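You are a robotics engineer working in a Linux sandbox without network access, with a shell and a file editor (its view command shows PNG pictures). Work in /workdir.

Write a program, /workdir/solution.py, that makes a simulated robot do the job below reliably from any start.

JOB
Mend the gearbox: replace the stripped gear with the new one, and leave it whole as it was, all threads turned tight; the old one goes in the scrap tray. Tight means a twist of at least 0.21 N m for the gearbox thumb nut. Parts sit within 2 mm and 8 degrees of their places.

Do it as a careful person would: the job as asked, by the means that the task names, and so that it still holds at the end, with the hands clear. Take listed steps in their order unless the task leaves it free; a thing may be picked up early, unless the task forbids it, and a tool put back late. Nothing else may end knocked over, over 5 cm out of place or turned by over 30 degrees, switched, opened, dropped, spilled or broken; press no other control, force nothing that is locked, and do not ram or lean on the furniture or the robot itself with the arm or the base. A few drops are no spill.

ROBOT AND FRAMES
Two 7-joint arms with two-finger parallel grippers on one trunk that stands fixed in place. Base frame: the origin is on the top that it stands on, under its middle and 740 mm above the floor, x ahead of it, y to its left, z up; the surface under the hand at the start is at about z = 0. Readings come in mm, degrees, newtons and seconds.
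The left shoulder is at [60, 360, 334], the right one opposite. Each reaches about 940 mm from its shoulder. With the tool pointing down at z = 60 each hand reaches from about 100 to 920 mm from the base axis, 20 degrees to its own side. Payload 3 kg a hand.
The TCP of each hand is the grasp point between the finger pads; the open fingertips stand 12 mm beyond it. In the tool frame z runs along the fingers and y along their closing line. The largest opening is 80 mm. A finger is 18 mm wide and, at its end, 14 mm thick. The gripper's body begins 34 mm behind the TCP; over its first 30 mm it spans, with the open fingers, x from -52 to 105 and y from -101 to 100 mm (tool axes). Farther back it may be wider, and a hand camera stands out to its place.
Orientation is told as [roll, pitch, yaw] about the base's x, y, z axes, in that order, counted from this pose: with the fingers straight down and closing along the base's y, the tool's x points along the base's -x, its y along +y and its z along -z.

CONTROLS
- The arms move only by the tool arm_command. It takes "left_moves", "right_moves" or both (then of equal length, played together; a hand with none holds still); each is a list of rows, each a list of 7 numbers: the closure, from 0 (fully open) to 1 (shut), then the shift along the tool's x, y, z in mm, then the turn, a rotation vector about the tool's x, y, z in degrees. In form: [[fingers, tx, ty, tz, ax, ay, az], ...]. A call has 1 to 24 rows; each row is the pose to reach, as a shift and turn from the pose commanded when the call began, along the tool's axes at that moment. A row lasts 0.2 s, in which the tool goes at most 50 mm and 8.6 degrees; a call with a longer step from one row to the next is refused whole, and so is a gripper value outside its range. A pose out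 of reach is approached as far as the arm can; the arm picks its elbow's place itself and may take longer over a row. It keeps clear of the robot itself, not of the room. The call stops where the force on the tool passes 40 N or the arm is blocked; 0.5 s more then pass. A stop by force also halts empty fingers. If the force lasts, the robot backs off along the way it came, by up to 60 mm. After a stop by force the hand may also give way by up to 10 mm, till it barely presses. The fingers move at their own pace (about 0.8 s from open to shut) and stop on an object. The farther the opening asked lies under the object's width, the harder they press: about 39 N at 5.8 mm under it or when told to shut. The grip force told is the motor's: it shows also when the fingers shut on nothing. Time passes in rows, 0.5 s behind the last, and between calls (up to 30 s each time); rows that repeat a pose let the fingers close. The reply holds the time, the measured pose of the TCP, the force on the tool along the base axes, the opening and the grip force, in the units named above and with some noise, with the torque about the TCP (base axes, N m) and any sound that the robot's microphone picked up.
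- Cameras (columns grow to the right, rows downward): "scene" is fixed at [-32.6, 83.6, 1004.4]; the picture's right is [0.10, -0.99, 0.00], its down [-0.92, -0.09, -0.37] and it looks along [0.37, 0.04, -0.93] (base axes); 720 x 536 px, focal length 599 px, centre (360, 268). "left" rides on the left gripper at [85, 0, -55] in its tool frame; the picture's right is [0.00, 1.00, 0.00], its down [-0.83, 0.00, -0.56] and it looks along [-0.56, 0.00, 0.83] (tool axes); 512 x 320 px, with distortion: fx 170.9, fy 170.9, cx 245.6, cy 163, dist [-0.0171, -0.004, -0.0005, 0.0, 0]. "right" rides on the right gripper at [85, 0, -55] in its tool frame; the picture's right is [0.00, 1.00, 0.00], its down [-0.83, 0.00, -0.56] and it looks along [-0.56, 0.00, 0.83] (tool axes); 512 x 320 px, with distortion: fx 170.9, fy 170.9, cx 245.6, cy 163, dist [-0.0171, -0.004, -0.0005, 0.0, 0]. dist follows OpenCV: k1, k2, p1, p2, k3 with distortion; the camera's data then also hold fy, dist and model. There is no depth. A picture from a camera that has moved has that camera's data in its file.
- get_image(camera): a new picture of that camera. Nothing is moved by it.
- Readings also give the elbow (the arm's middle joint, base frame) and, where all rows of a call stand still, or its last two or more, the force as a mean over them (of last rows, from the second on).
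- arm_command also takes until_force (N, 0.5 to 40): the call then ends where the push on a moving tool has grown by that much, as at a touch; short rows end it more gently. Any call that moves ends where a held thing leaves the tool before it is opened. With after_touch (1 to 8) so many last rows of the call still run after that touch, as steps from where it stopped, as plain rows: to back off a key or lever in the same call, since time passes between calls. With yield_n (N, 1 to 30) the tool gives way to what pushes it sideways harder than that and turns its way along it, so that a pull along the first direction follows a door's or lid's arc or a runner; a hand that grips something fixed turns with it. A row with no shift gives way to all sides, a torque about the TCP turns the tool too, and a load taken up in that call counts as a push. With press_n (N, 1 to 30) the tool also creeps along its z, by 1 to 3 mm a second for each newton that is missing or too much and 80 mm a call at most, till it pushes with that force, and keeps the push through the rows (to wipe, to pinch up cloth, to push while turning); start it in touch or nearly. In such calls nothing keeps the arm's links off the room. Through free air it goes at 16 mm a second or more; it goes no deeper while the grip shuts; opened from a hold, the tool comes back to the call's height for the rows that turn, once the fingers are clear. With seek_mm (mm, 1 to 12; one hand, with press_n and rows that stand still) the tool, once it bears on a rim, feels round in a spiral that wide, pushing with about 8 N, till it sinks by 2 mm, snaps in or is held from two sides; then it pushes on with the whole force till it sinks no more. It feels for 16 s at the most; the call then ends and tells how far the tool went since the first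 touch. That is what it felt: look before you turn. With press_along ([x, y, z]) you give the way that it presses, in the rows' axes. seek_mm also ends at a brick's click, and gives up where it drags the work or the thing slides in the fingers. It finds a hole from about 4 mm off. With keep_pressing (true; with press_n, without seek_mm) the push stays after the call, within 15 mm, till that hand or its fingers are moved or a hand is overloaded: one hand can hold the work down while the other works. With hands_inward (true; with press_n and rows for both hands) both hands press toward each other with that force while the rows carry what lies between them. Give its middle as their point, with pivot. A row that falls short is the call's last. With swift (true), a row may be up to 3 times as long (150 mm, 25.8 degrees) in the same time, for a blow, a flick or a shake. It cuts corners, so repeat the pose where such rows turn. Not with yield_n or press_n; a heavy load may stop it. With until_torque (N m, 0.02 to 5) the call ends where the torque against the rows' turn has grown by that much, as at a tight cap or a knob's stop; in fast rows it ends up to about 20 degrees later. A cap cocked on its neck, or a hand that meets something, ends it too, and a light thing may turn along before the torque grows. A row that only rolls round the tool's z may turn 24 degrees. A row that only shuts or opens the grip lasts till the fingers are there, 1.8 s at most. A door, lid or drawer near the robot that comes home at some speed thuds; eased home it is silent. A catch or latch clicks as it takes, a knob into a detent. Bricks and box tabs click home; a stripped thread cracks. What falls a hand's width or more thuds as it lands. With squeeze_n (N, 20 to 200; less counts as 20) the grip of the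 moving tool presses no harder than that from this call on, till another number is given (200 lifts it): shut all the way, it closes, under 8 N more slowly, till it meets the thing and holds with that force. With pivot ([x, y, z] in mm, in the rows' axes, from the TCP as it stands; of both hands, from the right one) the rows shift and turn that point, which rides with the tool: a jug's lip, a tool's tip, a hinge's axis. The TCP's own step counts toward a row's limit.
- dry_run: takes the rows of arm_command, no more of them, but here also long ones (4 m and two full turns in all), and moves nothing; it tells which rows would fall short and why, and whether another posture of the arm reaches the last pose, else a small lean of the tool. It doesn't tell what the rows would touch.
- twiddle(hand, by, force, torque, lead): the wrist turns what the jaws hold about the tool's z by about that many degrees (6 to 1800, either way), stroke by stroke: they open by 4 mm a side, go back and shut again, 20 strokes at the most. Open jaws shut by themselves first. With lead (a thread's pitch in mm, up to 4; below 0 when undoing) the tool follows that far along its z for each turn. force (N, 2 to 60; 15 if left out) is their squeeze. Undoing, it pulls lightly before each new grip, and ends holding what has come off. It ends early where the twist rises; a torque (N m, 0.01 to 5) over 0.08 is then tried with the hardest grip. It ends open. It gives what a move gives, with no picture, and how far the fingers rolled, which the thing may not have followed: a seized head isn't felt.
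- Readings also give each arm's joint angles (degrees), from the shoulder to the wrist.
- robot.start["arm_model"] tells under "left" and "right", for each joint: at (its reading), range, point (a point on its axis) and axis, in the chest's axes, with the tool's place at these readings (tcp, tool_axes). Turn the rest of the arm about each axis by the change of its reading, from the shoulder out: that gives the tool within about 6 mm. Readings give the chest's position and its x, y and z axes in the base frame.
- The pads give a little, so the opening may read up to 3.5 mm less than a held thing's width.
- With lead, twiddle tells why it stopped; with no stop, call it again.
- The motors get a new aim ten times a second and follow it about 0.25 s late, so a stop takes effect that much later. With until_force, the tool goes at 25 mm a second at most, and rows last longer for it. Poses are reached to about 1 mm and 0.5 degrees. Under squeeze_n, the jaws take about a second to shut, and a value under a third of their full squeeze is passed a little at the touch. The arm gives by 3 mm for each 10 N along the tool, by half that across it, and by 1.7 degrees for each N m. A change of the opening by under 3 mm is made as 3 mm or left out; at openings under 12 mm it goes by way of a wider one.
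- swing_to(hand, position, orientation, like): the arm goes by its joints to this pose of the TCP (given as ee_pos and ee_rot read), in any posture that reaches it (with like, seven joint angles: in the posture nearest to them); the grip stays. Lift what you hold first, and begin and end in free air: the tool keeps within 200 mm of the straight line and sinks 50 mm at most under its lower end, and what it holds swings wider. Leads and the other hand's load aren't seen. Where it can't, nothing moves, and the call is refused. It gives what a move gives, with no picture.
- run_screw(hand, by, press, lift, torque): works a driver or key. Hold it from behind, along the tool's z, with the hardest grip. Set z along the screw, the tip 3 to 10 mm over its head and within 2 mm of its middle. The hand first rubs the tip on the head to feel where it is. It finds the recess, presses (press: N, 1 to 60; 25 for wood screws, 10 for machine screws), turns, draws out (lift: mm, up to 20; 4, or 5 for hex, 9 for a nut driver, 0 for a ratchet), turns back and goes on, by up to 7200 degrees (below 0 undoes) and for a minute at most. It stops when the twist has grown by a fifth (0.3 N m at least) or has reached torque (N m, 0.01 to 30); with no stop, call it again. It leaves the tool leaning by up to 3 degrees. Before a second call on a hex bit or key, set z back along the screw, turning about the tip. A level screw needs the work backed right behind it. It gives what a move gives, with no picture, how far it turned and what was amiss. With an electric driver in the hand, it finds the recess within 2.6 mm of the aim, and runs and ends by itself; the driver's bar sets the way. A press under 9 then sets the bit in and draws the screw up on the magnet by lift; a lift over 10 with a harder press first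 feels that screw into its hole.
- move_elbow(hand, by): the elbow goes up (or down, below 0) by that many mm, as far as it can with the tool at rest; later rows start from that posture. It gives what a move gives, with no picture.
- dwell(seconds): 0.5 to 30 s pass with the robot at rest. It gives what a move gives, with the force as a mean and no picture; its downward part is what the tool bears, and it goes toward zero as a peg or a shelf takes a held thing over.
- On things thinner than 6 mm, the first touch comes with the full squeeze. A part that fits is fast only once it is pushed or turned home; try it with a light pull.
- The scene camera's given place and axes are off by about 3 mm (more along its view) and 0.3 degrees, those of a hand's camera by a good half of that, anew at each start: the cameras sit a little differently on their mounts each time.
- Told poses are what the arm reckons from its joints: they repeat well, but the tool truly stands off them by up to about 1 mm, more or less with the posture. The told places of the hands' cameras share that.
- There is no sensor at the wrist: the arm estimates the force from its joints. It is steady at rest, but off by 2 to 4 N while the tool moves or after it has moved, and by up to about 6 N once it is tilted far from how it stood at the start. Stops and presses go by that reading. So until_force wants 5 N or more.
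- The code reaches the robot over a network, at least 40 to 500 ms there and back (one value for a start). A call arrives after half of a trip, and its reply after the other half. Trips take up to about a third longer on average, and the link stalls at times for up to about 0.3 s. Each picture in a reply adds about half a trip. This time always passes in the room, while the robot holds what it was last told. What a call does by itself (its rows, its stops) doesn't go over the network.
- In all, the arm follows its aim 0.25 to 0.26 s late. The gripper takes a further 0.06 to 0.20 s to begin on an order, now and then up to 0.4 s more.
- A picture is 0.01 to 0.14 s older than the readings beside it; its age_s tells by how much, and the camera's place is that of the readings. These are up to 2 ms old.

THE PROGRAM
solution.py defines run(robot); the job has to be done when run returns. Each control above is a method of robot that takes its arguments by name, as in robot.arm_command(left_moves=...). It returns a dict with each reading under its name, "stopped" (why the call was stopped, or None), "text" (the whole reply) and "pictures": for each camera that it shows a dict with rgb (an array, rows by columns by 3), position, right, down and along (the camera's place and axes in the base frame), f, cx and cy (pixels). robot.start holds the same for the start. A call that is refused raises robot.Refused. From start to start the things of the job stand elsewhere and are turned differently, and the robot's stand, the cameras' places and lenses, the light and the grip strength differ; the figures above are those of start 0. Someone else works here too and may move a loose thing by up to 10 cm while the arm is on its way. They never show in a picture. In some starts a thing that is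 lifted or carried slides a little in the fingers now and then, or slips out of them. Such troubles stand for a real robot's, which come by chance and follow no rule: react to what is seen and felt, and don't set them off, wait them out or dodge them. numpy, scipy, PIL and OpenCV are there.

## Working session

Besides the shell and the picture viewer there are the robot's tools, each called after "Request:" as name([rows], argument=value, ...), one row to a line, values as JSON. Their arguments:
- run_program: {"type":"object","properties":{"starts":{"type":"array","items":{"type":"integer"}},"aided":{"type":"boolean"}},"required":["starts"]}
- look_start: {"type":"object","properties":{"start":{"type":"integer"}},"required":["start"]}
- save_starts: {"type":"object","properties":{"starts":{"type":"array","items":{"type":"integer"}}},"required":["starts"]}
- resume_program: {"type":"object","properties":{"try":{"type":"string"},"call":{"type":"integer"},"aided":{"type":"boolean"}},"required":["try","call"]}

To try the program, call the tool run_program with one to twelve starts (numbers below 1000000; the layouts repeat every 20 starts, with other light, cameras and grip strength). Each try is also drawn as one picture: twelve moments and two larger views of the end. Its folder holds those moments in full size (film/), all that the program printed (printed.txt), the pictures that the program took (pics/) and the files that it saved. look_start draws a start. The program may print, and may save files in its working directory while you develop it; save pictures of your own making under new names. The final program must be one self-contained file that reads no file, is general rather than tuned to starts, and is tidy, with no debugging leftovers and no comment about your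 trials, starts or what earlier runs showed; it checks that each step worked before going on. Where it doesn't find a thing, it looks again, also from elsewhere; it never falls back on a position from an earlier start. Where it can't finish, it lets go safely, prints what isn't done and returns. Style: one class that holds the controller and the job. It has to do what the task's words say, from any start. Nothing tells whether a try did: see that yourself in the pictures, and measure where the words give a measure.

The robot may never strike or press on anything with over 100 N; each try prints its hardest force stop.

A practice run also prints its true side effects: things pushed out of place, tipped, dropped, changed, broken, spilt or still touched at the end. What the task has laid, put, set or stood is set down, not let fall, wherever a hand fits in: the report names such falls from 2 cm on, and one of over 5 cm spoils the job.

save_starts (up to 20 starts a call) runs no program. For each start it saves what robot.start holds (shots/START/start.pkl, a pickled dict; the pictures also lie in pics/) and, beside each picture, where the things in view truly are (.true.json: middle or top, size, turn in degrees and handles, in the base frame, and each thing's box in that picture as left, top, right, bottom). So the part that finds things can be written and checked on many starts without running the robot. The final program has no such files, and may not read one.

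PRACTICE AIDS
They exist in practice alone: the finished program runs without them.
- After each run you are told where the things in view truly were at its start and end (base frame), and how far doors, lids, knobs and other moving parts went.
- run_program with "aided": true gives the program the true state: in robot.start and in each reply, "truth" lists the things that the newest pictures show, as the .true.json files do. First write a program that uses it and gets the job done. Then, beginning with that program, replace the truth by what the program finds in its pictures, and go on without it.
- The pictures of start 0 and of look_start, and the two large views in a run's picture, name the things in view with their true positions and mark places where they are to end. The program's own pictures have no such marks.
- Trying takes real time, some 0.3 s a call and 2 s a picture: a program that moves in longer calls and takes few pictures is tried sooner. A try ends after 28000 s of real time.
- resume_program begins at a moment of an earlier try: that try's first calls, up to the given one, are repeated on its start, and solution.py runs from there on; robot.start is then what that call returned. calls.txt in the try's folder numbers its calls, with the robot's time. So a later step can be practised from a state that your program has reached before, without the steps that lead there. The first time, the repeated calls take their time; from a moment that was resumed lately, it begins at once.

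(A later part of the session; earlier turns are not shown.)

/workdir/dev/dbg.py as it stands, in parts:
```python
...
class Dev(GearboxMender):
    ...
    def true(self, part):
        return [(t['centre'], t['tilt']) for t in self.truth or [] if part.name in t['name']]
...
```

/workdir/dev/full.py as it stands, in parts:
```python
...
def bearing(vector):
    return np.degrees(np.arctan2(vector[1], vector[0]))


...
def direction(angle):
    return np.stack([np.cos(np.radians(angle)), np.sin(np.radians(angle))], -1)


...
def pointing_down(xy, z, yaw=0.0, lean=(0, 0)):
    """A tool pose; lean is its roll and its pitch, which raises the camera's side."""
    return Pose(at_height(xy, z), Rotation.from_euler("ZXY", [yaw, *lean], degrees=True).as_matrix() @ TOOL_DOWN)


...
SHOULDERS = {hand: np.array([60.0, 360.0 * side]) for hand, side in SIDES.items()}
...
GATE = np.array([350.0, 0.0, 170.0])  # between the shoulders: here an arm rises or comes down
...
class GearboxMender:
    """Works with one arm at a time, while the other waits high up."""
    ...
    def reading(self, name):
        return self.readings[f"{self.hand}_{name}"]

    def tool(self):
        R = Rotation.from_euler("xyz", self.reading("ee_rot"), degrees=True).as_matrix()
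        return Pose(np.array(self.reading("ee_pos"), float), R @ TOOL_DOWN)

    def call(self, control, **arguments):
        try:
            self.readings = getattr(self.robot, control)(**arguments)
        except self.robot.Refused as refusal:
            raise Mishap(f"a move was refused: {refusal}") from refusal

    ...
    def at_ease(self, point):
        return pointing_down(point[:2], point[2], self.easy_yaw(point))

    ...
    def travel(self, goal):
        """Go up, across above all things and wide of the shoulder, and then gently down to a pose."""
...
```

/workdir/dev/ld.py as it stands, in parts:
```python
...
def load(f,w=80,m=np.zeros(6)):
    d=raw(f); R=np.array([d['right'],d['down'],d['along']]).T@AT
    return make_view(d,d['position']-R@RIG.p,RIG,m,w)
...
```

```bash
cd /workdir; cat dev/lg.py; cat dev/ev.py; grep -n "Ey" runs/023_start4/log.txt | awk '{print}' | grep -v fit | sed -e 's/{[^}]*}//' | cut -c1-170 | tail -150 | head -110
```

```text
import sys,re
# lg.py run from to [f]: log lines between calls
d,a,b=sys.argv[1],int(sys.argv[2]),int(sys.argv[3]); fits=len(sys.argv)>4
n=0
for l in open(f'/workdir/runs/{d}/log.txt'):
    m=re.match(r'\s+#(\d+)',l)
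    if m: n=int(m.group(1))
    if a<=n<=b and (fits or not l.startswith('      fit')) and not l.startswith('> use'):
        l=re.sub(r'\s+',' ',l).replace(', ',',').replace('[ ','[').replace("until_force",'uf').replace("the force on the tool",'force').replace(' (right hand)','').replace(' (left hand)','')
        if fits and sys.argv[4]=='s': l=l.split('| from')[0]
        print(l[:230])
import sys,re
# ev.py run [from to]: events only
d=sys.argv[1]; a,b=(int(sys.argv[2]),int(sys.argv[3])) if len(sys.argv)>3 else (0,9999); n=0
for l in open(f'/workdir/runs/{d}/log.txt'):
    m=re.match(r'\s+#(\d+)',l)
    if m: n=int(m.group(1))
    if a<=n<=b and (l.startswith(('**','!!','   = [')) or 'passed its limit' in l or 'blocked' in l):
        l=re.sub(r'\s+',' ',l).replace(', ',',').replace('[ ','[').replace('.0,',',').replace('.0]',']').replace('. ',' ')
        print(n,l[:150])
2:   #1 t2 l swing_to  [539.3 330.6 569.9] [-0.1, -0.1, 0.0] F [-0.9, -1.3, 2.8] Tz 0.11 w 79.9 Ey 358 
4:   #2 t5 r n12  [349.6 -49.6 329.7] [-0.5, 19.9, -0.3] F [-0.1, -1.5, 1.6] Tz -0.17 w 79.9 Ey -316 
14:   #4 t12 r n17  [ 283.7 -103.7  120. ] [-0.4, -0.7, 130.1] F [0.2, -0.8, 0.9] Tz -0.04 w 79.9 Ey -312 
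16:   #6 t15 r n10  [ 325.8 -102.8  120.3] [-0.2, 0.1, 54.6] F [-2.3, -1.1, 0.5] Tz -0.08 w 79.9 Ey -304 
18:   #8 t17 r n10  [ 338.9 -144.   120.3] [0.0, -0.1, -20.2] F [-1.6, -0.3, 0.1] Tz -0.01 w 79.9 Ey -301 
22:   #10 t21 r n10  [ 322.3 -110.2  119.3] [-0.1, 0.0, 55.2] F [-1.2, -0.8, 0.3] Tz -0.15 w 79.9 Ey -304 
32:   #12 t22 r n1  [ 322.3 -110.4  119.2] [0.0, 0.0, 54.9] F [-1.3, -0.9, 0.3] Tz -0.15 w 35.7 Ey -304 
33:   #13 t24 r n6  [ 307.1 -131.   119.7] [-0.1, 0.2, 9.0] F [-0.6, -1.2, -0.2] Tz 0.04 w 35.7 Ey -300 
34:   #14 t25 r n2  [ 308.3 -129.8  110.8] [-0.1, 0.2, 8.9] F [-0.5, -1.5, 0.3] Tz 0.01 w 35.7 Ey -298 
37:   #16 t26 r n1  [ 307.9 -131.5  109.6] [0.3, -0.2, 8.9] F [-0.5, -1.9, -0.3] Tz 0.08 w 35.7 Ey -299 
38:   #17 t27 r n1  [ 308.  -131.5  109.7] [0.3, -0.2, 9.0] F [-0.4, -1.8, -0.3] Tz 0.07 w 35.7 Ey -299 
39:   #18 t27 r n1  [ 308.5 -130.9  110.2] [-0.1, 0.1, 9.0] F [-0.1, -2.7, -1.1] Tz 0.07 w 35.7 Ey -299 
40:   #19 t30 r n11  [ 308.  -131.2   85.5] [-0.1, 0.1, 8.9] F [-1.1, -2.0, 2.0] Tz 0.07 w 35.7 Ey -306 
42:   #20 t32 r n4  [ 308.4 -130.7   84.7] [-0.3, -0.4, -35.1] F [-0.9, -2.0, 1.0] Tz 0.05 w 35.7 Ey -306 
43:   #21 t34 r n9  [ 307.9 -130.6   85.1] [0.0, 0.2, 145.5] F [-6.0, 0.1, 7.4] Tz -0.06 w 26.5 Ey -306 
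44:   #22 t37 r n10  [ 308.2 -130.8   85. ] [-0.2, 0.0, -36.1] F [-1.6, -1.1, -0.6] Tz 0.0 w 36.4 Ey -305 
45:   #23 t40 r n9  [ 308.  -130.6   85.8] [-0.1, 0.2, 144.2] F [-2.2, 0.4, 2.9] Tz 0.04 w 26.5 Ey -305 
46:   #24 t43 r n10  [ 308.2 -130.9   86. ] [0.0, -0.3, -35.2] F [-0.3, -0.9, 0.5] Tz 0.02 w 36.4 Ey -304 
47:   #25 t45 r n9  [ 308.  -130.5   86.7] [0.0, 0.4, 145.1] F [-6.4, 0.6, 9.2] Tz -0.05 w 26.5 Ey -304 
48:   #26 t48 r n10  [ 308.1 -131.    86. ] [-0.2, -0.1, -35.9] F [-1.3, -1.3, 0.0] Tz 0.04 w 36.4 Ey -304 
49:   #27 t51 r n9  [ 308.  -130.5   86.5] [0.0, 0.2, 144.9] F [-2.7, 2.3, 0.5] Tz -0.06 w 26.5 Ey -304 
50:   #28 t54 r n10  [ 308.  -131.1   87.3] [0.1, -0.1, -35.7] F [0.3, 0.2, -0.5] Tz 0.05 w 36.4 Ey -304 
51:   #29 t57 r n9  [ 307.9 -130.2   87.9] [0.0, 0.0, 144.7] F [-3.6, 0.0, 4.4] Tz -0.04 w 26.5 Ey -304 
52:   #30 t61 r n10  [ 308.7 -131.2   87.8] [-0.4, -0.3, -35.8] F [-1.2, -2.3, 0.6] Tz -0.06 w 36.4 Ey -304 
53:   #31 t64 r n9  [ 307.3 -130.2   88.4] [0.0, 0.2, 144.8] F [-3.1, -0.1, 4.1] Tz -0.01 w 26.5 Ey -304 
54:   #32 t67 r n10  [ 307.9 -131.2   87.9] [-0.1, -0.3, -35.7] F [-0.6, 0.7, 0.4] Tz -0.05 w 36.4 Ey -304 
55:   #33 t69 r n9  [ 307.8 -130.2   88.4] [0.0, 0.1, 144.7] F [-4.0, 2.8, 5.0] Tz -0.06 w 26.5 Ey -304 
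56:   #34 t73 r n10  [ 307.9 -131.2   88.4] [0.1, -0.2, -35.5] F [-0.9, -0.6, -0.8] Tz -0.15 w 36.7 Ey -304 
57:   #35 t76 r n9  [ 307.6 -130.3   88.9] [-0.1, 0.3, 145.1] F [-3.0, 2.3, 1.4] Tz 0.04 w 26.5 Ey -304 
58:   #36 t79 r n10  [ 308.6 -130.6   89.6] [-0.3, -0.2, -35.5] F [-1.1, 0.0, -0.9] Tz 0.0 w 36.4 Ey -305 
59:   #37 t82 r n9  [ 307.8 -130.2   90.3] [0.0, 0.1, 144.6] F [-5.1, 2.9, 0.3] Tz -0.03 w 26.5 Ey -305 
60:   #38 t85 r n10  [ 308.3 -130.8   90.2] [-0.1, -0.1, -35.5] F [-1.4, -1.1, 1.3] Tz -0.02 w 36.4 Ey -305 
61:   #39 t88 r n9  [ 307.3 -130.    90.9] [0.1, 0.0, 145.0] F [-4.1, 1.7, 3.9] Tz -0.04 w 26.5 Ey -305 
62:   #40 t91 r n10  [ 308.4 -130.8   90.6] [-0.3, -0.3, -35.6] F [-0.5, -0.7, 0.2] Tz 0.01 w 36.4 Ey -305 
63:   #41 t94 r n9  [ 307.6 -130.2   91.3] [0.1, 0.2, 145.1] F [-5.4, 0.6, 2.9] Tz -0.08 w 26.5 Ey -306 
64:   #42 t97 r n10  [ 308.3 -131.3   91.3] [-0.2, 0.0, -35.8] F [-2.5, -0.7, -0.4] Tz -0.03 w 36.4 Ey -305 
65:   #43 t100 r n9  [ 307.5 -130.1   91.7] [0.0, 0.0, 144.7] F [-8.1, 2.8, 4.6] Tz -0.07 w 26.5 Ey -306 
66:   #44 t103 r n10  [ 308.5 -131.3   91.9] [-0.1, -0.1, -35.6] F [-1.6, -1.1, 0.2] Tz 0.03 w 36.4 Ey -306 
67:   #45 t105 r n9  [ 307.6 -130.    91.9] [0.1, 0.3, 144.9] F [-5.1, 2.7, 2.6] Tz 0.01 w 26.5 Ey -306 
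68:   #46 t108 r n10  [ 308.5 -130.9   92.3] [-0.4, 0.0, -35.5] F [-0.1, 0.0, 1.1] Tz 0.13 w 36.4 Ey -306 
69:   #47 t111 r n9  [ 307.9 -130.4   92.4] [0.2, 0.0, 145.0] F [-3.3, 2.1, 0.5] Tz -0.05 w 26.5 Ey -306 
70:   #48 t113 r n6  [ 308.3 -131.2   93.4] [-0.3, 0.2, 54.1] F [-1.2, -1.5, 0.8] Tz -0.04 w 36.4 Ey -307 
76:   #50 t115 r n1  [ 308.1 -131.    93.3] [-0.2, 0.2, 54.2] F [-2.0, -0.7, 1.0] Tz -0.05 w 26.5 Ey -307 
78:   #51 t116 r n4  [ 307.9 -131.1  103.4] [-0.3, 0.2, 54.2] F [-1.1, -1.3, -1.3] Tz 0.02 w 26.5 Ey -312 
80:   #52 t118 r n9  [268.  -68.6 120.8] [-0.1, 44.9, 61.8] F [-2.2, -1.6, 1.3] Tz -0.11 w 26.5 Ey -243 
81:   #53 t120 r n4  [263.8 -59.9 115.2] [0.0, 44.9, 61.8] F [-2.4, -1.3, 3.0] Tz -0.03 w 32.3 Ey -237 
82:   #54 t121 r n1  [263.8 -60.  115.1] [0.0, 44.9, 61.9] F [-2.3, -1.2, 2.9] Tz -0.04 w 0.0 Ey -237 
84:   #55 t122 r n1  [263.8 -60.  115. ] [0.0, 44.9, 61.9] F [-2.3, -1.3, 3.0] Tz -0.05 w 36.0 Ey -237 
87:   #56 t124 r n8  [268.9 -45.9 120.4] [0.1, 0.0, 67.4] F [-1.1, -2.7, 1.0] Tz 0.02 w 36.0 Ey -298 
93:   #58 t127 r n9  [240.2 -52.3 119.6] [0.0, -0.1, 138.1] F [-0.8, -1.1, 0.0] Tz -0.08 w 36.0 Ey -305 
99:   #60 t132 r n18  [284.  -70.3 120.4] [-0.1, 0.2, -3.2] F [-2.5, -0.5, 1.3] Tz 0.03 w 36.0 Ey -302 
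144:   #62 t145 r n1  [283.9 -70.2 120.4] [0.0, 0.1, -2.9] F [-2.3, -0.5, 1.2] Tz 0.03 w 42.2 Ey -302 
145:   #63 t147 r n4  [261.7 -81.9 120.5] [-0.4, -1.6, -27.5] F [0.7, 1.2, -0.2] Tz -0.04 w 42.2 Ey -306 
146:   #64 t149 r n9  [260.4 -81.5  76.7] [-0.5, -1.6, -27.3] F [-0.6, 0.5, 0.3] Tz 0.06 w 42.2 Ey -291 
150:   #66 t150 r n1  [260.9 -80.7  77.5] [-0.4, 0.0, -27.8] F [-0.6, 0.5, 0.3] Tz 0.04 w 42.2 Ey -292 
151:   #67 t151 r n1  [261.7 -81.4  77.6] [0.1, -0.1, -27.3] F [-0.9, 0.9, -0.1] Tz 0.0 w 42.2 Ey -292 
152:   #68 t152 r n1  [261.4 -82.4  77.7] [0.1, 0.0, -27.3] F [-0.5, 1.0, -0.2] Tz 0.01 w 42.2 Ey -292 
153:   #69 t152 r n1  [261.8 -81.4  77.4] [0.1, -0.1, -27.9] F [-0.1, -0.2, 0.6] Tz 0.05 w 42.2 Ey -292 
154:   #70 t155 r n11  [261.3 -81.7  52.9] [0.1, 0.0, -27.9] F [0.3, 0.3, 1.3] Tz 0.05 w 42.2 Ey -280 
155:   #71 t156 r n1  [261.3 -81.7  52.9] [0.1, -0.1, -27.9] F [0.2, 0.3, 1.2] Tz 0.04 w 26.5 Ey -280 
157:   #72 t160 r n17  [261.4 -82.1 103.7] [0.1, -0.1, -27.9] F [-1.4, -1.0, -0.1] Tz -0.01 w 26.5 Ey -296 
162:   #73 t165 r n18  [229.7  40.6 120. ] [0.3, 0.2, 89.9] F [-0.4, -1.5, -1.4] Tz 0.03 w 26.5 Ey -272 
163:   #74 t169 r n19  [229.8  40.6  28.9] [0.3, 0.1, 90.3] F [0.1, -1.1, 0.8] Tz 0.08 w 26.5 Ey -217 
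164:   #75 t172 r n14  [229.8  40.1  15. ] [0.3, 0.1, 90.3] F [0.4, -2.3, 1.5] Tz 0.11 w 26.5 Ey -208 stopped in row 12 (right hand): the force on the tool changed by as 
165:   #76 t173 r n1  [229.8  40.1  15. ] [0.3, 0.1, 90.3] F [0.7, -1.4, 0.3] Tz 0.1 w 35.4 Ey -208 
168:   #77 t175 r n6  [234.7  65.  119.7] [0.3, 0.1, 78.6] F [-1.2, -1.3, 0.0] Tz -0.02 w 35.4 Ey -261 
174:   #79 t177 r n6  [ 323.5 -111.1  119.8] [-0.1, -0.4, 55.2] F [-0.9, 0.5, 0.6] Tz 0.02 w 35.4 Ey -306 
182:   #81 t178 r n1  [ 323.3 -110.6  120. ] [-0.3, -0.3, 55.2] F [-0.8, 0.3, 0.5] Tz 0.03 w 30.3 Ey -305 
183:   #82 t180 r n6  [ 307.5 -130.5  120.2] [0.0, -0.2, 8.7] F [-0.7, 0.7, 0.7] Tz -0.01 w 30.3 Ey -305 
184:   #83 t181 r n5  [ 307.9 -131.1   99.9] [0.2, 0.4, 9.4] F [-1.3, -0.4, 1.7] Tz 0.07 w 30.3 Ey -302 
187:   #85 t182 r n1  [ 308.  -131.   100.1] [-0.1, -0.1, 8.9] F [-1.1, -0.6, 2.3] Tz 0.09 w 30.3 Ey -302 
188:   #86 t185 r n11  [ 307.8 -131.    74.7] [-0.1, -0.1, 8.9] F [-1.2, 0.7, 1.4] Tz 0.04 w 30.3 Ey -308 
189:   #87 t186 r n1  [ 307.9 -130.8   74.7] [-0.1, -0.1, 8.9] F [-0.8, 2.3, 1.1] Tz 0.0 w 25.2 Ey -308 
191:   #88 t188 r n9  [ 307.5 -131.1  101. ] [-0.1, -0.1, 8.9] F [0.0, -1.7, -0.8] Tz 0.03 w 25.2 Ey -302 
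196:   #89 t192 r n14  [349.8 300.4 118.5] [-0.3, -0.1, 15.1] F [-1.1, -0.6, -0.4] Tz -0.01 w 25.2 Ey -137 
197:   #90 t196 r n19  [350.6 300.5  25.3] [-0.3, 0.0, 15.0] F [0.0, 0.2, 0.8] Tz 0.01 w 25.2 Ey -118 
198:   #91 t199 r n14  [350.1 301.   12.5] [-0.2, 0.0, 15.0] F [0.1, -0.5, 2.2] Tz 0.0 w 25.2 Ey -115 stopped in row 12 (right hand): the force on the tool changed by as 
199:   #92 t200 r n1  [350.1 301.   12.5] [-0.2, 0.0, 15.0] F [0.0, -0.3, 2.3] Tz 0.01 w 30.9 Ey -115 
202:   #93 t203 r n12  [354.3 325.  119.3] [0.3, 0.1, 78.5] F [0.4, -1.4, 1.1] Tz -0.01 w 30.9 Ey -128 
210:   #95 t207 r n12  [ 320.4 -110.4  119.2] [-0.1, -0.4, 54.4] F [-1.4, 0.1, 0.0] Tz 0.01 w 30.9 Ey -368 
225:   #97 t208 r n1  [ 320.7 -110.4  119.1] [-0.1, -0.2, 54.5] F [-1.2, -0.5, -0.1] Tz 0.07 w 30.9 Ey -368 
226:   #98 t210 r n2  [ 308.  -131.   120.1] [-0.3, -0.3, 69.5] F [0.8, -0.5, 0.4] Tz -0.04 w 30.9 Ey -407 
227:   #99 t212 r n7  [ 307.4 -130.8   89.5] [0.4, 0.2, 69.4] F [-1.4, -1.2, 2.2] Tz 0.01 w 30.9 Ey -337 
230:   #101 t212 r n1  [ 307.8 -129.8   89.5] [0.0, -0.2, 69.0] F [-1.1, -1.9, 0.8] Tz 0.07 w 30.9 Ey -333 
231:   #102 t215 r n11  [ 308.1 -129.9   64. ] [0.0, -0.2, 69.0] F [-0.9, -1.6, 0.2] Tz -0.02 w 30.9 Ey -332 
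232:   #103 t216 r n1  [ 308.1 -130.    64. ] [0.0, -0.2, 69.0] F [-0.9, -1.7, 0.2] Tz -0.02 w 22.8 Ey -332 
234:   #104 t220 r n17  [ 308.7 -129.9  112.6] [0.0, -0.2, 69.0] F [-0.5, -1.3, 0.3] Tz -0.09 w 22.8 Ey -381 
237:   #105 t223 r n10  [346.2 148.8 118. ] [0.0, 0.2, 72.2] F [-0.1, -0.4, 0.5] Tz -0.11 w 22.8 Ey -127 
241:   #107 t225 r n8  [342.9 125.3 121.3] [0.0, 0.0, 15.3] F [-0.1, 0.2, 0.3] Tz 0.01 w 22.8 Ey -125 
242:   #108 t229 r n16  [343.7 125.4  42.6] [0.0, 0.0, 14.7] F [-1.6, 0.0, 0.5] Tz 0.13 w 22.8 Ey -89 
243:   #109 t232 r n14  [343.8 125.5  28.3] [0.0, 0.0, 14.7] F [-1.1, 0.0, 1.2] Tz 0.08 w 22.8 Ey -83 stopped in row 13 (right hand): the force on the tool changed by as 
244:   #110 t233 r n1  [343.8 125.5  28.3] [0.0, 0.0, 14.7] F [-1.3, -0.2, 0.8] Tz 0.07 w 30.9 Ey -83 
247:   #111 t237 r n15  [340.6 150.  119.9] [-0.1, 0.3, 96.7] F [0.2, -0.1, -0.5] Tz -0.04 w 30.9 Ey -135 
253:   #113 t239 r n6  [349.3  -0.1 169.1] [0.1, -0.2, 63.0] F [-0.3, -1.1, 0.6] Tz 0.06 w 30.9 Ey -269 
254:   #114 t243 r swing_to  [ 540.2 -330.2  570. ] [0.0, 0.0, 0.3] F [-0.4, -0.7, -0.6] Tz -0.06 w 30.9 Ey -355 
256:   #115 t247 l n18  [ 342.4 -129.5  119.7] [0.2, -0.1, -0.3] F [0.3, -0.7, 2.4] Tz 0.21 w 79.9 Ey 220 
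258:   #117 t250 l n10  [ 317.7 -164.9  121.1] [-0.2, -0.2, -75.2] F [-1.9, -0.2, 1.3] Tz 0.21 w 79.9 Ey 219 
260:   #119 t252 l n10  [ 277.9 -147.1  119.9] [0.1, 0.0, -150.1] F [-0.2, -1.4, 1.3] Tz 0.19 w 79.9 Ey 246 
264:   #121 t256 l n10  [ 340.9 -383.   118.2] [-0.1, 0.4, -80.6] F [-2.9, -0.1, 2.0] Tz 0.21 w 79.9 Ey 72 
270:   #123 t259 l n9  [ 361.  -364.4  120.6] [-0.3, -0.2, -10.8] F [-2.8, -0.1, 1.6] Tz 0.09 w 79.9 Ey 84 
280:   #125 t261 l n1  [ 361.  -364.3  120.5] [-0.3, -0.2, -11.1] F [-2.7, -0.1, 1.5] Tz 0.09 w 37.7 Ey 84 
281:   #126 t264 l n9  [ 338.3 -355.7  119.9] [0.6, 0.7, -80.8] F [-0.5, -0.5, 2.7] Tz 0.19 w 37.7 Ey 95 
282:   #127 t267 l n14  [ 338.6 -356.2   52.6] [1.0, 0.5, -80.6] F [-3.8, -0.5, 3.8] Tz 0.22 w 37.7 Ey 85 
286:   #129 t268 l n1  [ 338.8 -356.3   54.1] [-0.1, 0.0, -78.7] F [-1.8, -0.2, 2.6] Tz 0.17 w 37.7 Ey 87 
287:   #130 t269 l n1  [ 339.2 -355.2   52.2] [-0.1, 0.1, -79.2] F [-0.2, -0.6, 1.2] Tz 0.06 w 37.7 Ey 87 
288:   #131 t270 l n1  [ 340.  -355.6   53.4] [-0.1, 0.1, -79.2] F [-2.3, 0.9, 0.5] Tz 0.1 w 37.7 Ey 87 
289:   #132 t270 l n1  [ 339.7 -355.4   53.7] [-0.1, 0.0, -79.2] F [-1.0, -0.5, -0.2] Tz 0.07 w 37.7 Ey 87 
290:   #133 t273 l n11  [ 338.9 -355.6   28.9] [0.2, -0.2, -79.2] F [-0.8, -1.6, 3.3] Tz 0.13 w 37.7 Ey 84 
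291:   #134 t274 l n1  [ 339.  -355.7   29.1] [0.2, -0.2, -79.2] F [0.0, -1.3, 3.2] Tz 0.13 w 22.8 Ey 84 
293:   #135 t276 l n6  [ 339.2 -355.6   43.6] [0.2, -0.2, -79.2] F [-0.6, 0.4, 1.3] Tz -0.14 w 22.8 Ey 86 
```

```bash
cd /workdir; python dev/lg.py 023_start4 136 230 | grep -v '^>' | cut -c1-200 | head -120; ls runs/023_start4; head -5 runs/023_start4/calls.txt
```

```text
 #136 t280 l n14 [258.8 -200.1 120.2] [2.3,34.3,-104.9] F [0.0,-0.4,1.5] Tz 0.02 w 22.8 Ey 138 left hand out of reach,approached as far as the arm can: row 12 (row 12: the arm would meet the other arm
!! MISHAP the hand did not get where it was sent 
 = [170. -40. 24.7] turn -78 lean [0. 0.] play 7 w 23 bonus -66 strain 16 of 240 
 #137 t282 l n10 [169.3 -40.2 120.3] [0.2,0.0,-164.9] F [0.5,-3.0,1.7] Tz -0.01 w 22.8 Ey 375 
 #138 t286 l n17 {'uf': 10} [168.6 -40.3 38.5] [0.1,0.0,-164.8] F [-0.3,-0.4,2.5] Tz 0.15 w 22.8 Ey 344 
 #139 t290 l n14 {'uf': 7} [169. -39.8 24.9] [0.1,0.0,-164.8] F [-0.3,-1.9,3.0] Tz 0.18 w 22.8 Ey 339 stopped in row 13: force changed by as much as was asked 
 #140 t291 l n1 [169. -39.8 24.9] [0.1,0.0,-164.8] F [-0.3,-1.8,2.4] Tz 0.18 w 30.9 Ey 339 
 #141 t294 l n14 [171.1 -65. 119.7] [-0.1,0.2,-86.7] F [-3.2,0.5,1.6] Tz 0.11 w 30.9 Ey 342 
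 #142 look left w 30.9 tcp [171.1,-65.0,119.7] 
 #143 t297 l n9 [193.1 -46.9 119.6] [-0.1,-0.2,-16.6] F [-1.1,-1.5,2.3] Tz 0.23 w 30.9 Ey 355 
 #144 look left w 30.9 tcp [193.1,-46.9,119.6] 
 #145 t301 l n18 [145.8 -49.7 121.3] [-0.3,0.0,-157.3] F [0.9,-1.1,3.9] Tz 0.18 w 30.9 Ey 351 
 #146 look left w 30.9 tcp [145.8,-49.7,121.3] 
 = [169.1 -39.9 -0.7] yaw -76.8 tilt 0.4 mid [169.2 -39.9 10.3] TRUE [([169.0,-40.0,11.0],0)] 
 = [169.3 -39.8 23.3] turn -80 lean [-0.4 0.1] play 14 w 24 bonus 0 strain 18 of 2160 
 #147 t316 l n1 [145.9 -49.6 121.1] [-0.3,0.0,-157.0] F [0.9,-1.2,3.9] Tz 0.17 w 37.7 Ey 351 
 #148 t318 l n2 [169.5 -39.9 119.5] [0.2,-0.5,-166.7] F [-0.9,0.1,1.8] Tz 0.3 w 37.7 Ey 375 
 #149 t321 l n15 {'uf': 14} [169.3 -40.2 48.4] [0.0,-0.4,-166.8] F [-0.5,0.6,3.8] Tz 0.15 w 37.7 Ey 346 
 #150 look left w 37.7 tcp [169.3,-40.2,48.4] 
 #151 t322 l n1 [169.4 -40.2 48.6] [0.0,-0.4,-166.7] F [-0.5,0.7,3.7] Tz 0.15 w 37.7 Ey 347 
 #152 t323 l n1 [168.9 -38.8 49.5] [0.1,0.4,-166.2] F [-1.2,-0.9,1.8] Tz 0.27 w 37.7 Ey 347 
 #153 t324 l n1 [169.1 -39.6 48.7] [0.0,0.3,-166.2] F [-2.2,-0.6,2.2] Tz 0.25 w 37.7 Ey 346 
 #154 t327 l n11 {'uf': 8} [169. -39.9 23.9] [0.0,0.3,-166.2] F [0.5,0.4,3.2] Tz 0.24 w 37.7 Ey 336 
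 #155 t328 l n1 [169. -39.9 23.7] [0.0,0.3,-166.2] F [0.2,0.2,3.2] Tz 0.23 w 23.1 Ey 336 
 #156 t329 l n6 {'uf': 12} [168.7 -39.7 38.7] [0.0,0.3,-166.2] F [0.0,-0.1,0.9] Tz 0.12 w 23.1 Ey 341 
 grasp [-0. 0. 23.7] [0. 0. 0.] 
 = [307.5 -130.6 63.5] turn 24 lean [0. -0.] play 7 w 24 bonus 0 strain 1 of 24 
 #157 t334 l n20 [307.9 -131.2 119.9] [-0.2,-0.1,-51.5] F [-2.5,0.1,1.6] Tz 0.14 w 22.8 Ey 317 
 #158 look left w 22.8 tcp [307.9,-131.2,119.9] 
 grasp [-0. 0. 23.7] [0. 0. 0.] 
 = -0.3294262774657592 
 #159 t335 l n1 [307.7 -130.1 111.1] [-0.2,-0.1,-50.8] F [-1.7,-0.3,1.8] Tz 0.16 w 22.8 Ey 315 
 #160 t336 l n1 [307.8 -130. 111.1] [-0.2,-0.1,-50.8] F [-1.8,-0.2,1.9] Tz 0.14 w 22.8 Ey 315 
 #161 t337 l n1 [307.2 -131.1 111.8] [0.3,0.1,-50.8] F [-0.9,1.7,2.3] Tz 0.17 w 22.8 Ey 313 
 #162 t338 l n1 [307.4 -131.1 111.8] [0.1,0.6,-51.3] F [-0.8,-0.1,2.0] Tz 0.14 w 22.8 Ey 313 
 #163 t342 l n22 {'uf': 7} [308.2 -130.7 78.2] [0.1,0.6,-51.3] F [-0.8,0.0,2.7] Tz 0.27 w 22.8 Ey 303 
 #164 t344 l n13 {'uf': 7} [308.1 -130.9 74.1] [0.1,0.6,-51.3] F [-0.3,1.7,3.3] Tz 0.34 w 22.8 Ey 301 stopped in row 6: force changed by as much as was asked 
 #165 t346 l n8 {'press_n': 5} [308.2 -130.9 74.1] [0.1,0.3,-50.9] F [-0.9,-0.4,2.4] Tz 0.17 w 22.8 Ey 300 
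 #166 t348 l n10 {'uf': 7} [308.2 -130.8 74.1] [0.1,0.4,-50.9] F [0.0,-1.4,2.7] Tz 0.19 w 22.8 Ey 300 stopped in row 3: force changed by as much as was asked 
 #167 t350 l n8 {'press_n': 5} [308. -130.9 72. ] [0.2,0.2,-51.0] F [-2.3,-1.2,1.8] Tz 0.09 w 22.4 Ey 298 
 #168 t352 l n9 {'uf': 7} [308.1 -130.8 63.9] [0.2,0.2,-51.0] F [0.6,0.1,4.6] Tz 0.13 w 22.4 Ey 295 stopped in row 9: force changed by as much as was asked 
 #169 t353 l n1 [308.1 -130.8 63.9] [0.2,0.2,-51.0] F [0.5,-0.1,4.3] Tz 0.12 w 31.6 Ey 295 
 #170 t355 l n7 [314.1 -155.3 119.9] [-0.3,0.1,-75.7] F [-0.5,-1.0,2.9] Tz 0.27 w 31.6 Ey 296 
 #171 look left w 31.6 tcp [314.1,-155.3,119.9] 
 = [307.8 -130.9 40. ] yaw 39.9 tilt 0.0 mid [307.8 -130.9 51. ] TRUE [([308.0,-130.0,51.0],0)] 
 #172 t358 l n6 [339.2 -34.3 159.2] [0.3,-0.4,-66.4] F [-1.4,0.0,2.8] Tz 0.27 w 31.6 Ey 404 stopped in row 6: the arm was blocked (upper arm on something outside) the left upper arm leant on something
!! MISHAP the hand did not get where it was sent 
 #173 t359 l n1 [337.4 -19. 168.1] [-0.2,-0.3,-65.3] F [-0.1,-0.4,3.1] Tz 0.28 w 31.6 Ey 419 stopped in row 1: the arm was blocked (upper arm on something outside) the left upper arm leant on somethin
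!! MISHAP the hand did not get where it was sent 
 #174 t360 l n1 [334.8 -18.6 168.5] [-0.1,-0.3,-65.5] F [-1.1,-1.5,3.7] Tz 0.2 w 31.6 Ey 419 stopped in row 1: the arm was blocked (upper arm on something outside) the left upper arm leant on somethin
!! MISHAP the hand did not get where it was sent 
 #175 t361 l n1 [334.6 -18.5 168.4] [-0.1,-0.2,-65.5] F [-0.7,-1.7,3.7] Tz 0.21 w 31.6 Ey 419 stopped in row 1: the arm was blocked (upper arm on something outside) the left upper arm leant on somethi
!! MISHAP the hand did not get where it was sent 
 #176 t362 l n1 [334.5 -18.5 168.4] [-0.1,-0.2,-65.6] F [-0.7,-1.5,3.7] Tz 0.21 w 31.6 Ey 419 stopped in row 1: the arm was blocked (upper arm on something outside) the left upper arm leant on somethi
!! MISHAP the hand did not get where it was sent 
 #177 t362 l n1 [334.3 -18.5 168.5] [-0.1,-0.2,-65.6] F [-0.7,-1.9,3.7] Tz 0.19 w 31.6 Ey 419 stopped in row 1: the arm was blocked (upper arm on something outside) the left upper arm leant on somethi
!! MISHAP the hand did not get where it was sent 
calls.txt
film
film.png
log.txt
look057.pkl
look059.pkl
look061.pkl
look142.pkl
look144.pkl
look146.pkl
pics
printed.txt
solution.py
1 1.7 s swing_to
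2 4.7 s arm_command
3 4.8 s get_image
4 12.0 s arm_command
5 12.1 s get_image
```

```bash
cd /workdir; cp dev/job.py dev/job_v23.py; cp dev/core.py dev/core_v23.py; cat dev/full.py > solution.py; cat >> solution.py <<'EOF'

def run(robot):
    g = GearboxMender.__new__(GearboxMender)
    g.robot, g.readings, g.hand, g.held, g.openings = robot, robot.start, "left", None, {"left": 31.6}
    def show(tag):
        E = np.array(g.reading("elbow")); t = g.tool()
        line = bearing(t.p[:2] - SHOULDERS[g.hand])
        print(tag, g.readings["t"], t.p, g.reading("ee_rot"), "E", E, "lat %.0f" % (direction(line + 90) @ (E[:2] - SHOULDERS[g.hand])), g.reading("joint angles"), g.readings["stopped"] if "stopped" in g.readings else "")
    show("start")
    g.call("move_elbow", hand="left", by=30); show("30"); print(g.readings["text"][:300])
    g.call("move_elbow", hand="left", by=200); show("200"); print(g.readings["text"])
    g.call("move_elbow", hand="left", by=200); show("200")
    g.travel(g.at_ease(GATE)); show("gate")
    for xy, yaw in (((169, -40), -165), ((169, -40), -90), ((307, -131), -51), ((169, -40), -20), ((307, -131), -51), ((350, 0), -60), ((400, 150), -40), ((400, 150), -130), ((400, 150), 50), ((350, 0), -60)):
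        g.travel(pointing_down(np.array(xy, float), 120, yaw)); show("go")
EOF
```

```text
(no output)
```

Request:
resume_program(try="023_start4", call=171, aided=true)

```text
start 4: the program ran to its end; ended at 387 s after 15 calls; force stops 0; side effects: none; picture: runs/024_start4/film.png
truly, at the start (base frame, mm): gearbox body middle [310.0, -142.0, 42.0], turned -81.0 degrees; camera platform middle [316.0, -182.0, 57.0], turned -81.0 degrees; new gear middle [339.0, -355.0, 15.0], turned -81.0 degrees; bridge bar middle [308.0, -131.0, 66.0], turned -81.0 degrees; gearbox thumb nut middle [308.0, -131.0, 77.0], turned -81.0 degrees; stripped gear middle [310.0, -130.0, 51.0], turned -81.0 degrees; pan scrap top [344.0, 127.0, 4.0], turned -108.0 degrees; gearbox leaflet middle [545.0, -18.0, 133.0], turned -91.0 degrees; spares tray middle [377.0, -375.0, 6.0], turned -81.0 degrees; scrap tray middle [344.0, 127.0, 15.0], turned -108.0 degrees
truly, at the end (base frame, mm): gearbox body middle [310.0, -142.0, 42.0], turned -81.0 degrees; camera platform middle [316.0, -182.0, 57.0], turned -83.0 degrees; new gear middle [308.0, -130.0, 51.0], turned -65.0 degrees; bridge bar middle [350.0, 301.0, 4.0], turned -75.0 degrees; gearbox thumb nut middle [230.0, 40.0, 7.0], turned 46.0 degrees; scrap tray middle [344.0, 127.0, 15.0], turned -108.0 degrees; gearbox leaflet middle [545.0, -18.0, 133.0], turned -91.0 degrees; spares tray middle [377.0, -375.0, 6.0], turned -81.0 degrees
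nt angles: [0.4, 51.9, 67.6, 117.4, -60.2, 56.6, 25.5]
left_elbow: [326.8, 281.8, 504.0]
right_
200 358.0 [ 315.  -154.8  120.5] [-0.4, 0.0, -75.4] E [193.9 206.  589. ] lat 52 [39.4, 24.9, 24.0, 121.7, -16.0, 36.6, -1.0] None
t: 358.0
left_ee_pos: [315.0, -154.8, 120.5]
left_ee_rot: [-0.4, 0.0, -75.4]
left_contact_force: [-0.8, 0.6, 2.3]
left_ft_torque: [0.08, -0.34, 0.23]
left_gripper_width: 31.6
left_grasp_force: 0.0
left_joint angles: [39.4, 24.9, 24.0, 121.7, -16.0, 36.6, -1.0]
left_elbow: [193.9, 206.0, 589.0]
left hand out of reach, approached as far as the arm can: row 1
right_ee_pos: [540.3, -329.9, 570.0]
right_ee_rot: [0.0, 0.0, -0.2]
right_contact_force: [-0.4, -0.9, 0.4]
right_ft_torque: [0.01, -0.04, -0.02]
right_gripper_width: 30.9
right_grasp_force: 0.0
right_joint angles: [-0.6, -11.5, 3.6, 96.3, 0.7, 95.2, 3.2]
right_elbow: [78.0, -355.0, 659.9]
chest position: [-0.0, -0.1, 334.2]
chest axes: [[1.0, 0.0, 0.0], [0.0, 1.0, 0.0], [0.0, 0.0, 1.0]]
200 358.9 [ 314.7 -154.8  120.2] [-0.3, 0.1, -75.5] E [193.9 206.  589. ] lat 52 [39.4, 24.9, 24.1, 121.7, -16.2, 36.6, -0.8] None
gate 360.6 [3.497e+02 2.000e-01 1.700e+02] [0.0, -0.2, -62.9] E [118.9 292.  647.9] lat 3 [26.8, 1.4, 24.2, 144.6, -0.9, 33.9, -11.0] None
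go 364.0 [168.6 -39.5 120.2] [0.1, 0.2, -165.1] E [ 97.1 270.  645.9] lat 12 [37.0, 3.3, 36.9, 153.8, -5.4, 23.5, -86.4] None
go 366.6 [168.9 -39.9 119. ] [-0.3, 0.0, -90.0] E [ 96.9 268.1 644.8] lat 11 [41.2, 3.4, 32.6, 153.6, -4.0, 23.6, -12.5] None
go 368.4 [ 307.3 -131.5  120.8] [0.3, 0.1, -51.1] E [175.8 213.  601.9] lat 37 [43.4, 20.8, 19.5, 126.9, -12.6, 34.2, 21.0] None
go 370.1 [167.8 -39.9 120.4] [-0.3, -0.1, -20.0] E [ 92. 269. 646.] lat 7 [51.1, 2.8, 23.2, 154.0, -2.6, 23.2, 56.6] None
go 371.9 [ 309.  -131.2  119.3] [-0.2, 0.2, -51.2] E [178.  213.  601.1] lat 39 [42.5, 21.1, 20.1, 126.9, -12.4, 34.0, 20.5] None
go 373.5 [347.7   0.5 119.9] [0.3, -0.2, -59.7] E [154.9 271.9 634.1] lat 19 [29.7, 9.1, 20.6, 145.2, -7.9, 26.2, -2.5] None
go 374.9 [400.4 150.2 120.7] [0.1, 0.1, -39.8] E [134.1 316.  649. ] lat 1 [18.8, 0.7, 12.7, 156.3, -0.6, 23.1, -7.8] None
go 378.0 [400.4 149.8 119.5] [-0.1, 0.2, -130.4] E [135.  315.  649.1] lat 1 [17.4, 0.9, 14.2, 156.3, -1.0, 22.8, -97.8] None
go 384.0 [399.9 149.9 119.6] [-0.2, 0.2, 50.2] E [134.1 314.9 649. ] lat 1 [19.6, 0.8, 12.1, 156.5, 0.1, 22.5, 81.7] None
go 387.4 [350.1  -0.  120.9] [-0.1, 0.4, -60.2] E [161.2 275.9 633. ] lat 26 [24.1, 9.7, 25.8, 144.4, -9.0, 27.5, -2.6] None
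```

```bash
cd /workdir; head -12 runs/024_start4/printed.txt | cut -c1-200; grep -c . runs/021_start*/log.txt; python - <<'EOF'
import re,glob,numpy as np
# ordinary runs: elbow y against prediction for an elbow on top
for f in sorted(glob.glob('/workdir/runs/021_start*/log.txt'))+sorted(glob.glob('/workdir/runs/023_start*/log.txt')):
    out=[]
    for l in open(f):
        m=re.match(r'\s+#(\d+) t\d+ ([lr]) .*?\[\s*([-\d. e+]+)\] \[([^\]]*)\] F.*Ey (-?\d+)',l)
        if m and abs(int(m.group(5)))>372: out.append((int(m.group(1)),m.group(2),m.group(3).split(),m.group(4),int(m.group(5))))
    print(f,len(out),out[:1],max(out,key=lambda o:abs(o[4])) if out else '')
EOF
```

```text
start 355.1 [ 313.9 -155.4  120.1] [-0.3, 0.1, -75.6] E [351.1 295.9 469. ] lat 233 [-3.0, 60.6, 73.6, 116.6, -68.2, 63.9, 28.5] None
30 356.2 [ 314.2 -155.1  120. ] [-0.3, 0.1, -75.4] E [326.8 281.8 504. ] lat 205 [0.4, 51.9, 67.6, 117.4, -60.2, 56.6, 25.5] None
t: 356.2
left_ee_pos: [314.2, -155.1, 120.0]
left_ee_rot: [-0.3, 0.1, -75.4]
left_contact_force: [-1.4, -0.8, 0.9]
left_ft_torque: [0.2, -0.36, 0.12]
left_gripper_width: 31.6
left_grasp_force: 0.1
left_joint angles: [0.4, 51.9, 67.6, 117.4, -60.2, 56.6, 25.5]
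left_elbow: [326.8, 281.8, 504.0]
right_
runs/021_start24/log.txt:653
runs/021_start28/log.txt:635
runs/021_start30/log.txt:401
runs/021_start34/log.txt:408
runs/021_start35/log.txt:464
runs/021_start39/log.txt:733
runs/021_start44/log.txt:463
runs/021_start48/log.txt:414
/workdir/runs/021_start24/log.txt 0 [] 
/workdir/runs/021_start28/log.txt 4 [(155, 'l', ['350.3', '50.9', '329.7'], '-0.1, 20.0, -0.1', 435)] (155, 'l', ['350.3', '50.9', '329.7'], '-0.1, 20.0, -0.1', 435)
/workdir/runs/021_start30/log.txt 7 [(65, 'r', ['407.7', '-420.8', '121.6'], '-0.4, -0.3, -0.3', -382)] (130, 'r', ['407.6', '-420.9', '12.4'], '-0.4, 0.1, -1.0', -386)
/workdir/runs/021_start34/log.txt 13 [(67, 'r', ['409.', '-419.9', '118.2'], '0.2, 0.0, -0.1', -378)] (132, 'r', ['409.7', '-421.', '12.6'], '-0.1, 0.1, -0.4', -386)
/workdir/runs/021_start35/log.txt 0 [] 
/workdir/runs/021_start39/log.txt 0 [] 
/workdir/runs/021_start44/log.txt 0 [] 
/workdir/runs/021_start48/log.txt 0 [] 
/workdir/runs/023_start0/log.txt 2 [(77, 'r', ['400.', '-119.7', '289.4'], '25.1, 89.9, -64.8', -376)] (77, 'r', ['400.', '-119.7', '289.4'], '25.1, 89.9, -64.8', -376)
/workdir/runs/023_start13/log.txt 6 [(191, 'r', ['472.7', '-432.5', '119.9'], '0.1, 0.2, -65.5', -375)] (223, 'l', ['348.3', '45.4', '316.9'], '-0.8, 18.5, -5.0', 425)
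/workdir/runs/023_start4/log.txt 10 [(98, 'r', ['308.', '-131.', '120.1'], '-0.3, -0.3, 69.5', -407)] (173, 'l', ['337.4', '-19.', '168.1'], '-0.2, -0.3, -65.3', 419)
/workdir/runs/023_start8/log.txt 0 [] 
```

```bash
cd /workdir; python - <<'EOF'
import pickle,numpy as np
s=pickle.load(open('shots/4/start.pkl','rb'))
m=s['arm_model']['left']
for k,v in m.items():
    if isinstance(v,list) and isinstance(v[0],dict):
        for j in v: print(j)
    else: print(k,v)
EOF
grep -h "^   #" runs/023_start0/log.txt | sed -n '74,84p' | cut -c1-160; grep -h " l " runs/023_start13/log.txt | grep "^   #" | sed -n '1,14p' | cut -c1-160; ls shots/4/pics
```

```text
at [35.52, 0.33, 3.67, 118.77, -0.05, 60.94, 39.2]
range [[-164.0, 164.0], [-99.0, 99.0], [-164.0, 164.0], [6.0, 174.0], [-164.0, 164.0], [-33.0, 179.0], [-209.0, 119.0]]
point [[60.0, 360.0, 0.0], [60.0, 360.0, 0.0], [61.5, 358.9, 316.0], [125.4, 306.8, 315.6], [416.6, 69.4, 200.9], [416.6, 69.4, 200.9], [484.7, 13.9, 93.9]]
axis [[0.0, 0.0, -1.0], [0.581, 0.8139, 0.0], [-0.0047, 0.0033, -1.0], [0.6318, 0.7751, -0.0004], [-0.6772, 0.5523, 0.4862], [0.6322, 0.7748, 0.0003], [0.0002, -0.0006, 1.0]]
slides [False, False, False, False, False, False, False]
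tcp [484.7, 13.9, -6.1]
tool_axes [[-1.0, 0.0002, 0.0002], [0.0002, 1.0, 0.0006], [-0.0002, 0.0006, -1.0]]
   #74 t175 l n14 {'until_force': 10} [400.5  15.3 288.7] [-89.9, -0.2, -0.1] F [-1.6, 5.1, 2.0] Tz 0.27 w 42.1 Ey 335 
   #75 t176 l n1  [400.7  15.5 289.4] [-90.0, -0.3, -0.1] F [-2.0, 5.0, 4.0] Tz 0.3 w 27.4 Ey 335 
   #76 t177 r n1  [400.2  -0.1 289.1] [29.2, 89.9, -60.7] F [-0.9, -0.6, 0.9] Tz -0.42 w 80.0 Ey -332 
   #77 t179 r n9  [ 400.  -119.7  289.4] [25.1, 89.9, -64.8] F [-0.1, 0.1, -0.2] Tz -0.4 w 80.0 Ey -376 
   #78 t182 r swing_to  [ 539.7 -330.3  570.1] [0.0, -0.1, 0.1] F [-0.9, -0.2, -1.4] Tz -0.02 w 80.0 Ey -360 
   #79 t186 l n13  [400.3  -0.4 290.4] [-0.1, -0.2, -58.7] F [-1.2, 0.0, -2.2] Tz 0.0 w 27.4 Ey 317 
   #80 t186 l n14  [369.4   0.4 218. ] [-0.3, 0.2, -63.1] F [0.1, -1.7, -0.2] Tz 0.1 w 0.0 Ey 305 stopped in row 3 (left hand): the held thing left the tool hea
   #81 t188 l n1  [369.6   0.3 217.8] [-0.2, 0.1, -63.1] F [0.7, -1.3, 0.4] Tz 0.05 w 36.1 Ey 305 
   #82 t190 l n10  [290.   67.4 121.1] [-0.1, 0.0, 6.3] F [-2.1, 0.5, -0.4] Tz 0.11 w 36.1 Ey 304 
   #83 look left w 36.1 tcp [290.0, 67.4, 121.1]
   #84 t193 l n10  [267.1  30.9 119.2] [0.2, 0.4, -68.7] F [0.6, 2.1, 0.2] Tz -0.06 w 36.1 Ey 292 
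   #1 t2 l swing_to  [539.6 330.1 570. ] [0.0, -0.2, 0.1] F [0.1, -0.3, -0.3] Tz -0.01 w 80.0 Ey 358 
   #54 t125 l n17  [327.1 -58.2 120.7] [-0.2, 0.1, 2.3] F [-0.4, -1.6, -0.7] Tz 0.02 w 80.0 Ey 255 
   #56 t127 l n10  [302.6 -93.4 119.4] [0.4, 0.1, -73.5] F [-0.7, -1.1, -1.4] Tz 0.18 w 80.0 Ey 251 
   #58 t130 l n10  [263.4 -78.2 120.6] [-0.3, -0.2, -147.8] F [0.2, -0.8, -1.0] Tz 0.12 w 80.0 Ey 276 
   #60 t133 l n10  [ 305.9 -171.5  120.9] [-0.2, 0.0, -76.8] F [-0.9, 0.5, -0.6] Tz -0.05 w 80.0 Ey 211 
   #62 t136 l n9  [ 325.  -150.   119.9] [-0.2, -0.3, -6.5] F [0.5, -1.0, 0.1] Tz 0.04 w 80.0 Ey 207 
   #64 t140 l n18  [ 278.4 -160.9  120.2] [0.0, -0.1, -146.8] F [-0.6, -0.7, -1.7] Tz 0.21 w 80.0 Ey 232 
   #66 t155 l n9  [ 285.2 -210.3  119.3] [0.2, 0.1, -79.8] F [-0.9, -0.4, -0.9] Tz 0.11 w 80.0 Ey 187 
   #68 t158 l n9  [ 306.5 -189.4  120.5] [-0.2, 0.1, -10.0] F [0.4, -0.6, -0.5] Tz 0.0 w 80.0 Ey 187 
   #70 t162 l n18  [ 259.3 -197.5  119.7] [0.0, 0.1, -149.9] F [0.0, -0.7, 0.4] Tz 0.01 w 80.0 Ey 209 
   #72 t177 l n1  [ 259.2 -197.5  119.6] [0.1, 0.1, -150.0] F [0.3, -0.7, 0.6] Tz -0.02 w 42.0 Ey 209 
   #73 t179 l n8  [ 281.4 -186.1  120. ] [-0.1, 20.2, -89.8] F [-1.5, -0.9, -0.7] Tz 0.02 w 42.0 Ey 162 
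   #74 t183 l n17 {'until_force': 14} [ 280.5 -186.5   39.2] [-0.1, 20.2, -90.0] F [-1.4, -0.8, -1.5] Tz 0.03 w 42.0 Ey 137 
   #75 t184 l n1  [ 280.6 -186.5   39.5] [-0.1, 20.2, -90.0] F [-1.3, -0.8, -1.9] Tz 0.07 w 42.0 Ey 138 
000_left.json
000_left.png
000_left.true.json
000_right.json
000_right.png
000_right.true.json
000_scene.json
000_scene.png
000_scene.true.json
```

```bash
cd /workdir; python - <<'EOF'
import json,numpy as np
S={'l':np.array([60,360.]),'r':np.array([60,-360.])}
for k in range(20):
    T={}
    for cam in ('scene','left','right'):
        d=json.load(open(f'shots/{k}/pics/000_{cam}.true.json'))
        d=d if isinstance(d,list) else d.get('things',d)
        for t in d: T[t['name']]=np.array(t.get('centre',t.get('middle',t.get('top'))),float)
    row=[]
    for n in ('thumb nut','new gear','scrap tray'):
        p=[v for kk,v in T.items() if n in kk]
        row.append(f"{n[:5]} {p[0][:2].round().astype(int)} l{np.linalg.norm(p[0][:2]-S['l']):.0f} r{np.linalg.norm(p[0][:2]-S['r']):.0f}" if p else n+' ?')
    print(k,' | '.join(row))
EOF
grep -l "out of reach" runs/02[01]_*/log.txt; grep -h "out of reach" runs/021_*/log.txt | cut -c1-220 | head
```

```text
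0 thumb [255  62] l356 r465 | new g [ 250 -165] l558 r272 | scrap [299 325] l242 r725
1 thumb [312  15] l427 r452 | new g [ 314 -212] l626 r294 | scrap [386 247] l345 r689
2 thumb [305 -88] l511 r366 | new g [ 300 -315] l716 r244 | scrap [333 135] l354 r565
3 thumb [203  13] l375 r399 | new g [ 250 -265] l653 r212 | scrap [286 199] l277 r603
4 thumb [ 308 -131] l550 r338 | new g [ 339 -355] l768 r279 | scrap [344 127] l367 r564
5 thumb [305  12] l426 r445 | new g [ 300 -215] l623 r280 | scrap [365 228] l332 r662
6 thumb [255 -38] l443 r376 | new g [ 250 -265] l653 r212 | scrap [318 212] l297 r627
7 thumb [305  12] l426 r445 | new g [ 300 -215] l623 r280 | scrap [363 246] l324 r678
8 thumb [256  95] l330 r495 | new g [ 300 -165] l577 r309 | scrap [375 280] l325 r713
9 thumb [196  91] l301 r471 | new g [ 250 -165] l558 r272 | scrap [335 312] l279 r726
10 thumb [305  12] l426 r445 | new g [ 300 -215] l623 r280 | scrap [387 247] l346 r689
11 thumb [234 151] l272 r540 | new g [ 300 -115] l532 r343 | scrap [367 333] l308 r758
12 thumb [305 -38] l467 r405 | new g [ 300 -265] l669 r258 | scrap [339 213] l315 r637
13 thumb [292 -60] l480 r379 | new g [ 343 -334] l749 r284 | scrap [391 138] l399 r598
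14 thumb [305  12] l426 r445 | new g [ 300 -215] l623 r280 | scrap [375 244] l336 r681
15 thumb [309  13] l427 r448 | new g [ 307 -214] l625 r287 | scrap [414 235] l375 r692
16 thumb [305 112] l349 r532 | new g [ 300 -115] l532 r343 | scrap [339 365] l279 r777
17 thumb [314  27] l419 r463 | new g [ 320 -243] l657 r285 | scrap [371 270] l324 r703
18 thumb [238  40] l366 r438 | new g [ 300 -215] l623 r280 | scrap [348 245] l310 r670
19 thumb [309  68] l384 r495 | new g [ 308 -159] l575 r319 | scrap [407 304] l351 r749
runs/020_start0/log.txt
runs/020_start13/log.txt
runs/020_start5/log.txt
runs/021_start28/log.txt
   #145 t356 l n22  [ 118.4 -183.1  119.6] [0.2, 0.3, -163.5] F [0.5, 1.4, -0.8] Tz -0.12 w 37.5 Ey 200  left hand out of reach, approached as far as the arm can: row 22 (row 22: the arm would meet the other arm; short b
   #168 t447 l n22  [ 206.9 -267.   147.8] [0.0, -0.1, -60.2] F [1.0, 0.2, -1.4] Tz -0.04 w 37.5 Ey 156  left hand out of reach, approached as far as the arm can: row 22 (row 22: the arm would meet the other arm; short b
   #169 t448 l n7  [ 207.2 -266.8  147.9] [-0.1, -0.2, -60.2] F [1.1, 0.2, -1.5] Tz -0.05 w 37.5 Ey 156  left hand out of reach, approached as far as the arm can: row 1 (row 1: the arm would meet the other arm; short by 
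   #172 t457 l n19  [ 204.2 -263.   141.1] [0.3, 0.2, -51.0] F [0.8, -1.1, -0.7] Tz -0.15 w 37.5 Ey 155  left hand out of reach, approached as far as the arm can: row 13 (row 13: the arm would meet the other arm; short b
   #185 t501 r n22  [209.8 266.3 141.3] [-0.2, -0.2, 59.8] F [-2.0, 1.0, 1.4] Tz -0.08 w 31.0 Ey -154  right hand out of reach, approached as far as the arm can: row 22 (row 22: the arm would meet the other arm; short by
   #186 t502 r n7  [209.3 267.6 141.2] [-0.2, -0.1, 59.8] F [-1.6, 0.8, 1.1] Tz 0.12 w 31.0 Ey -153  right hand out of reach, approached as far as the arm can: row 1 (row 1: the arm would meet the other arm; short by 39.
   #189 t512 r n21  [215.7 286.9 142.7] [0.0, 0.2, 67.6] F [0.2, -0.9, 0.9] Tz -0.13 w 31.0 Ey -149  right hand out of reach, approached as far as the arm can: row 14 (row 14: the arm would meet the other arm; short by 2
```

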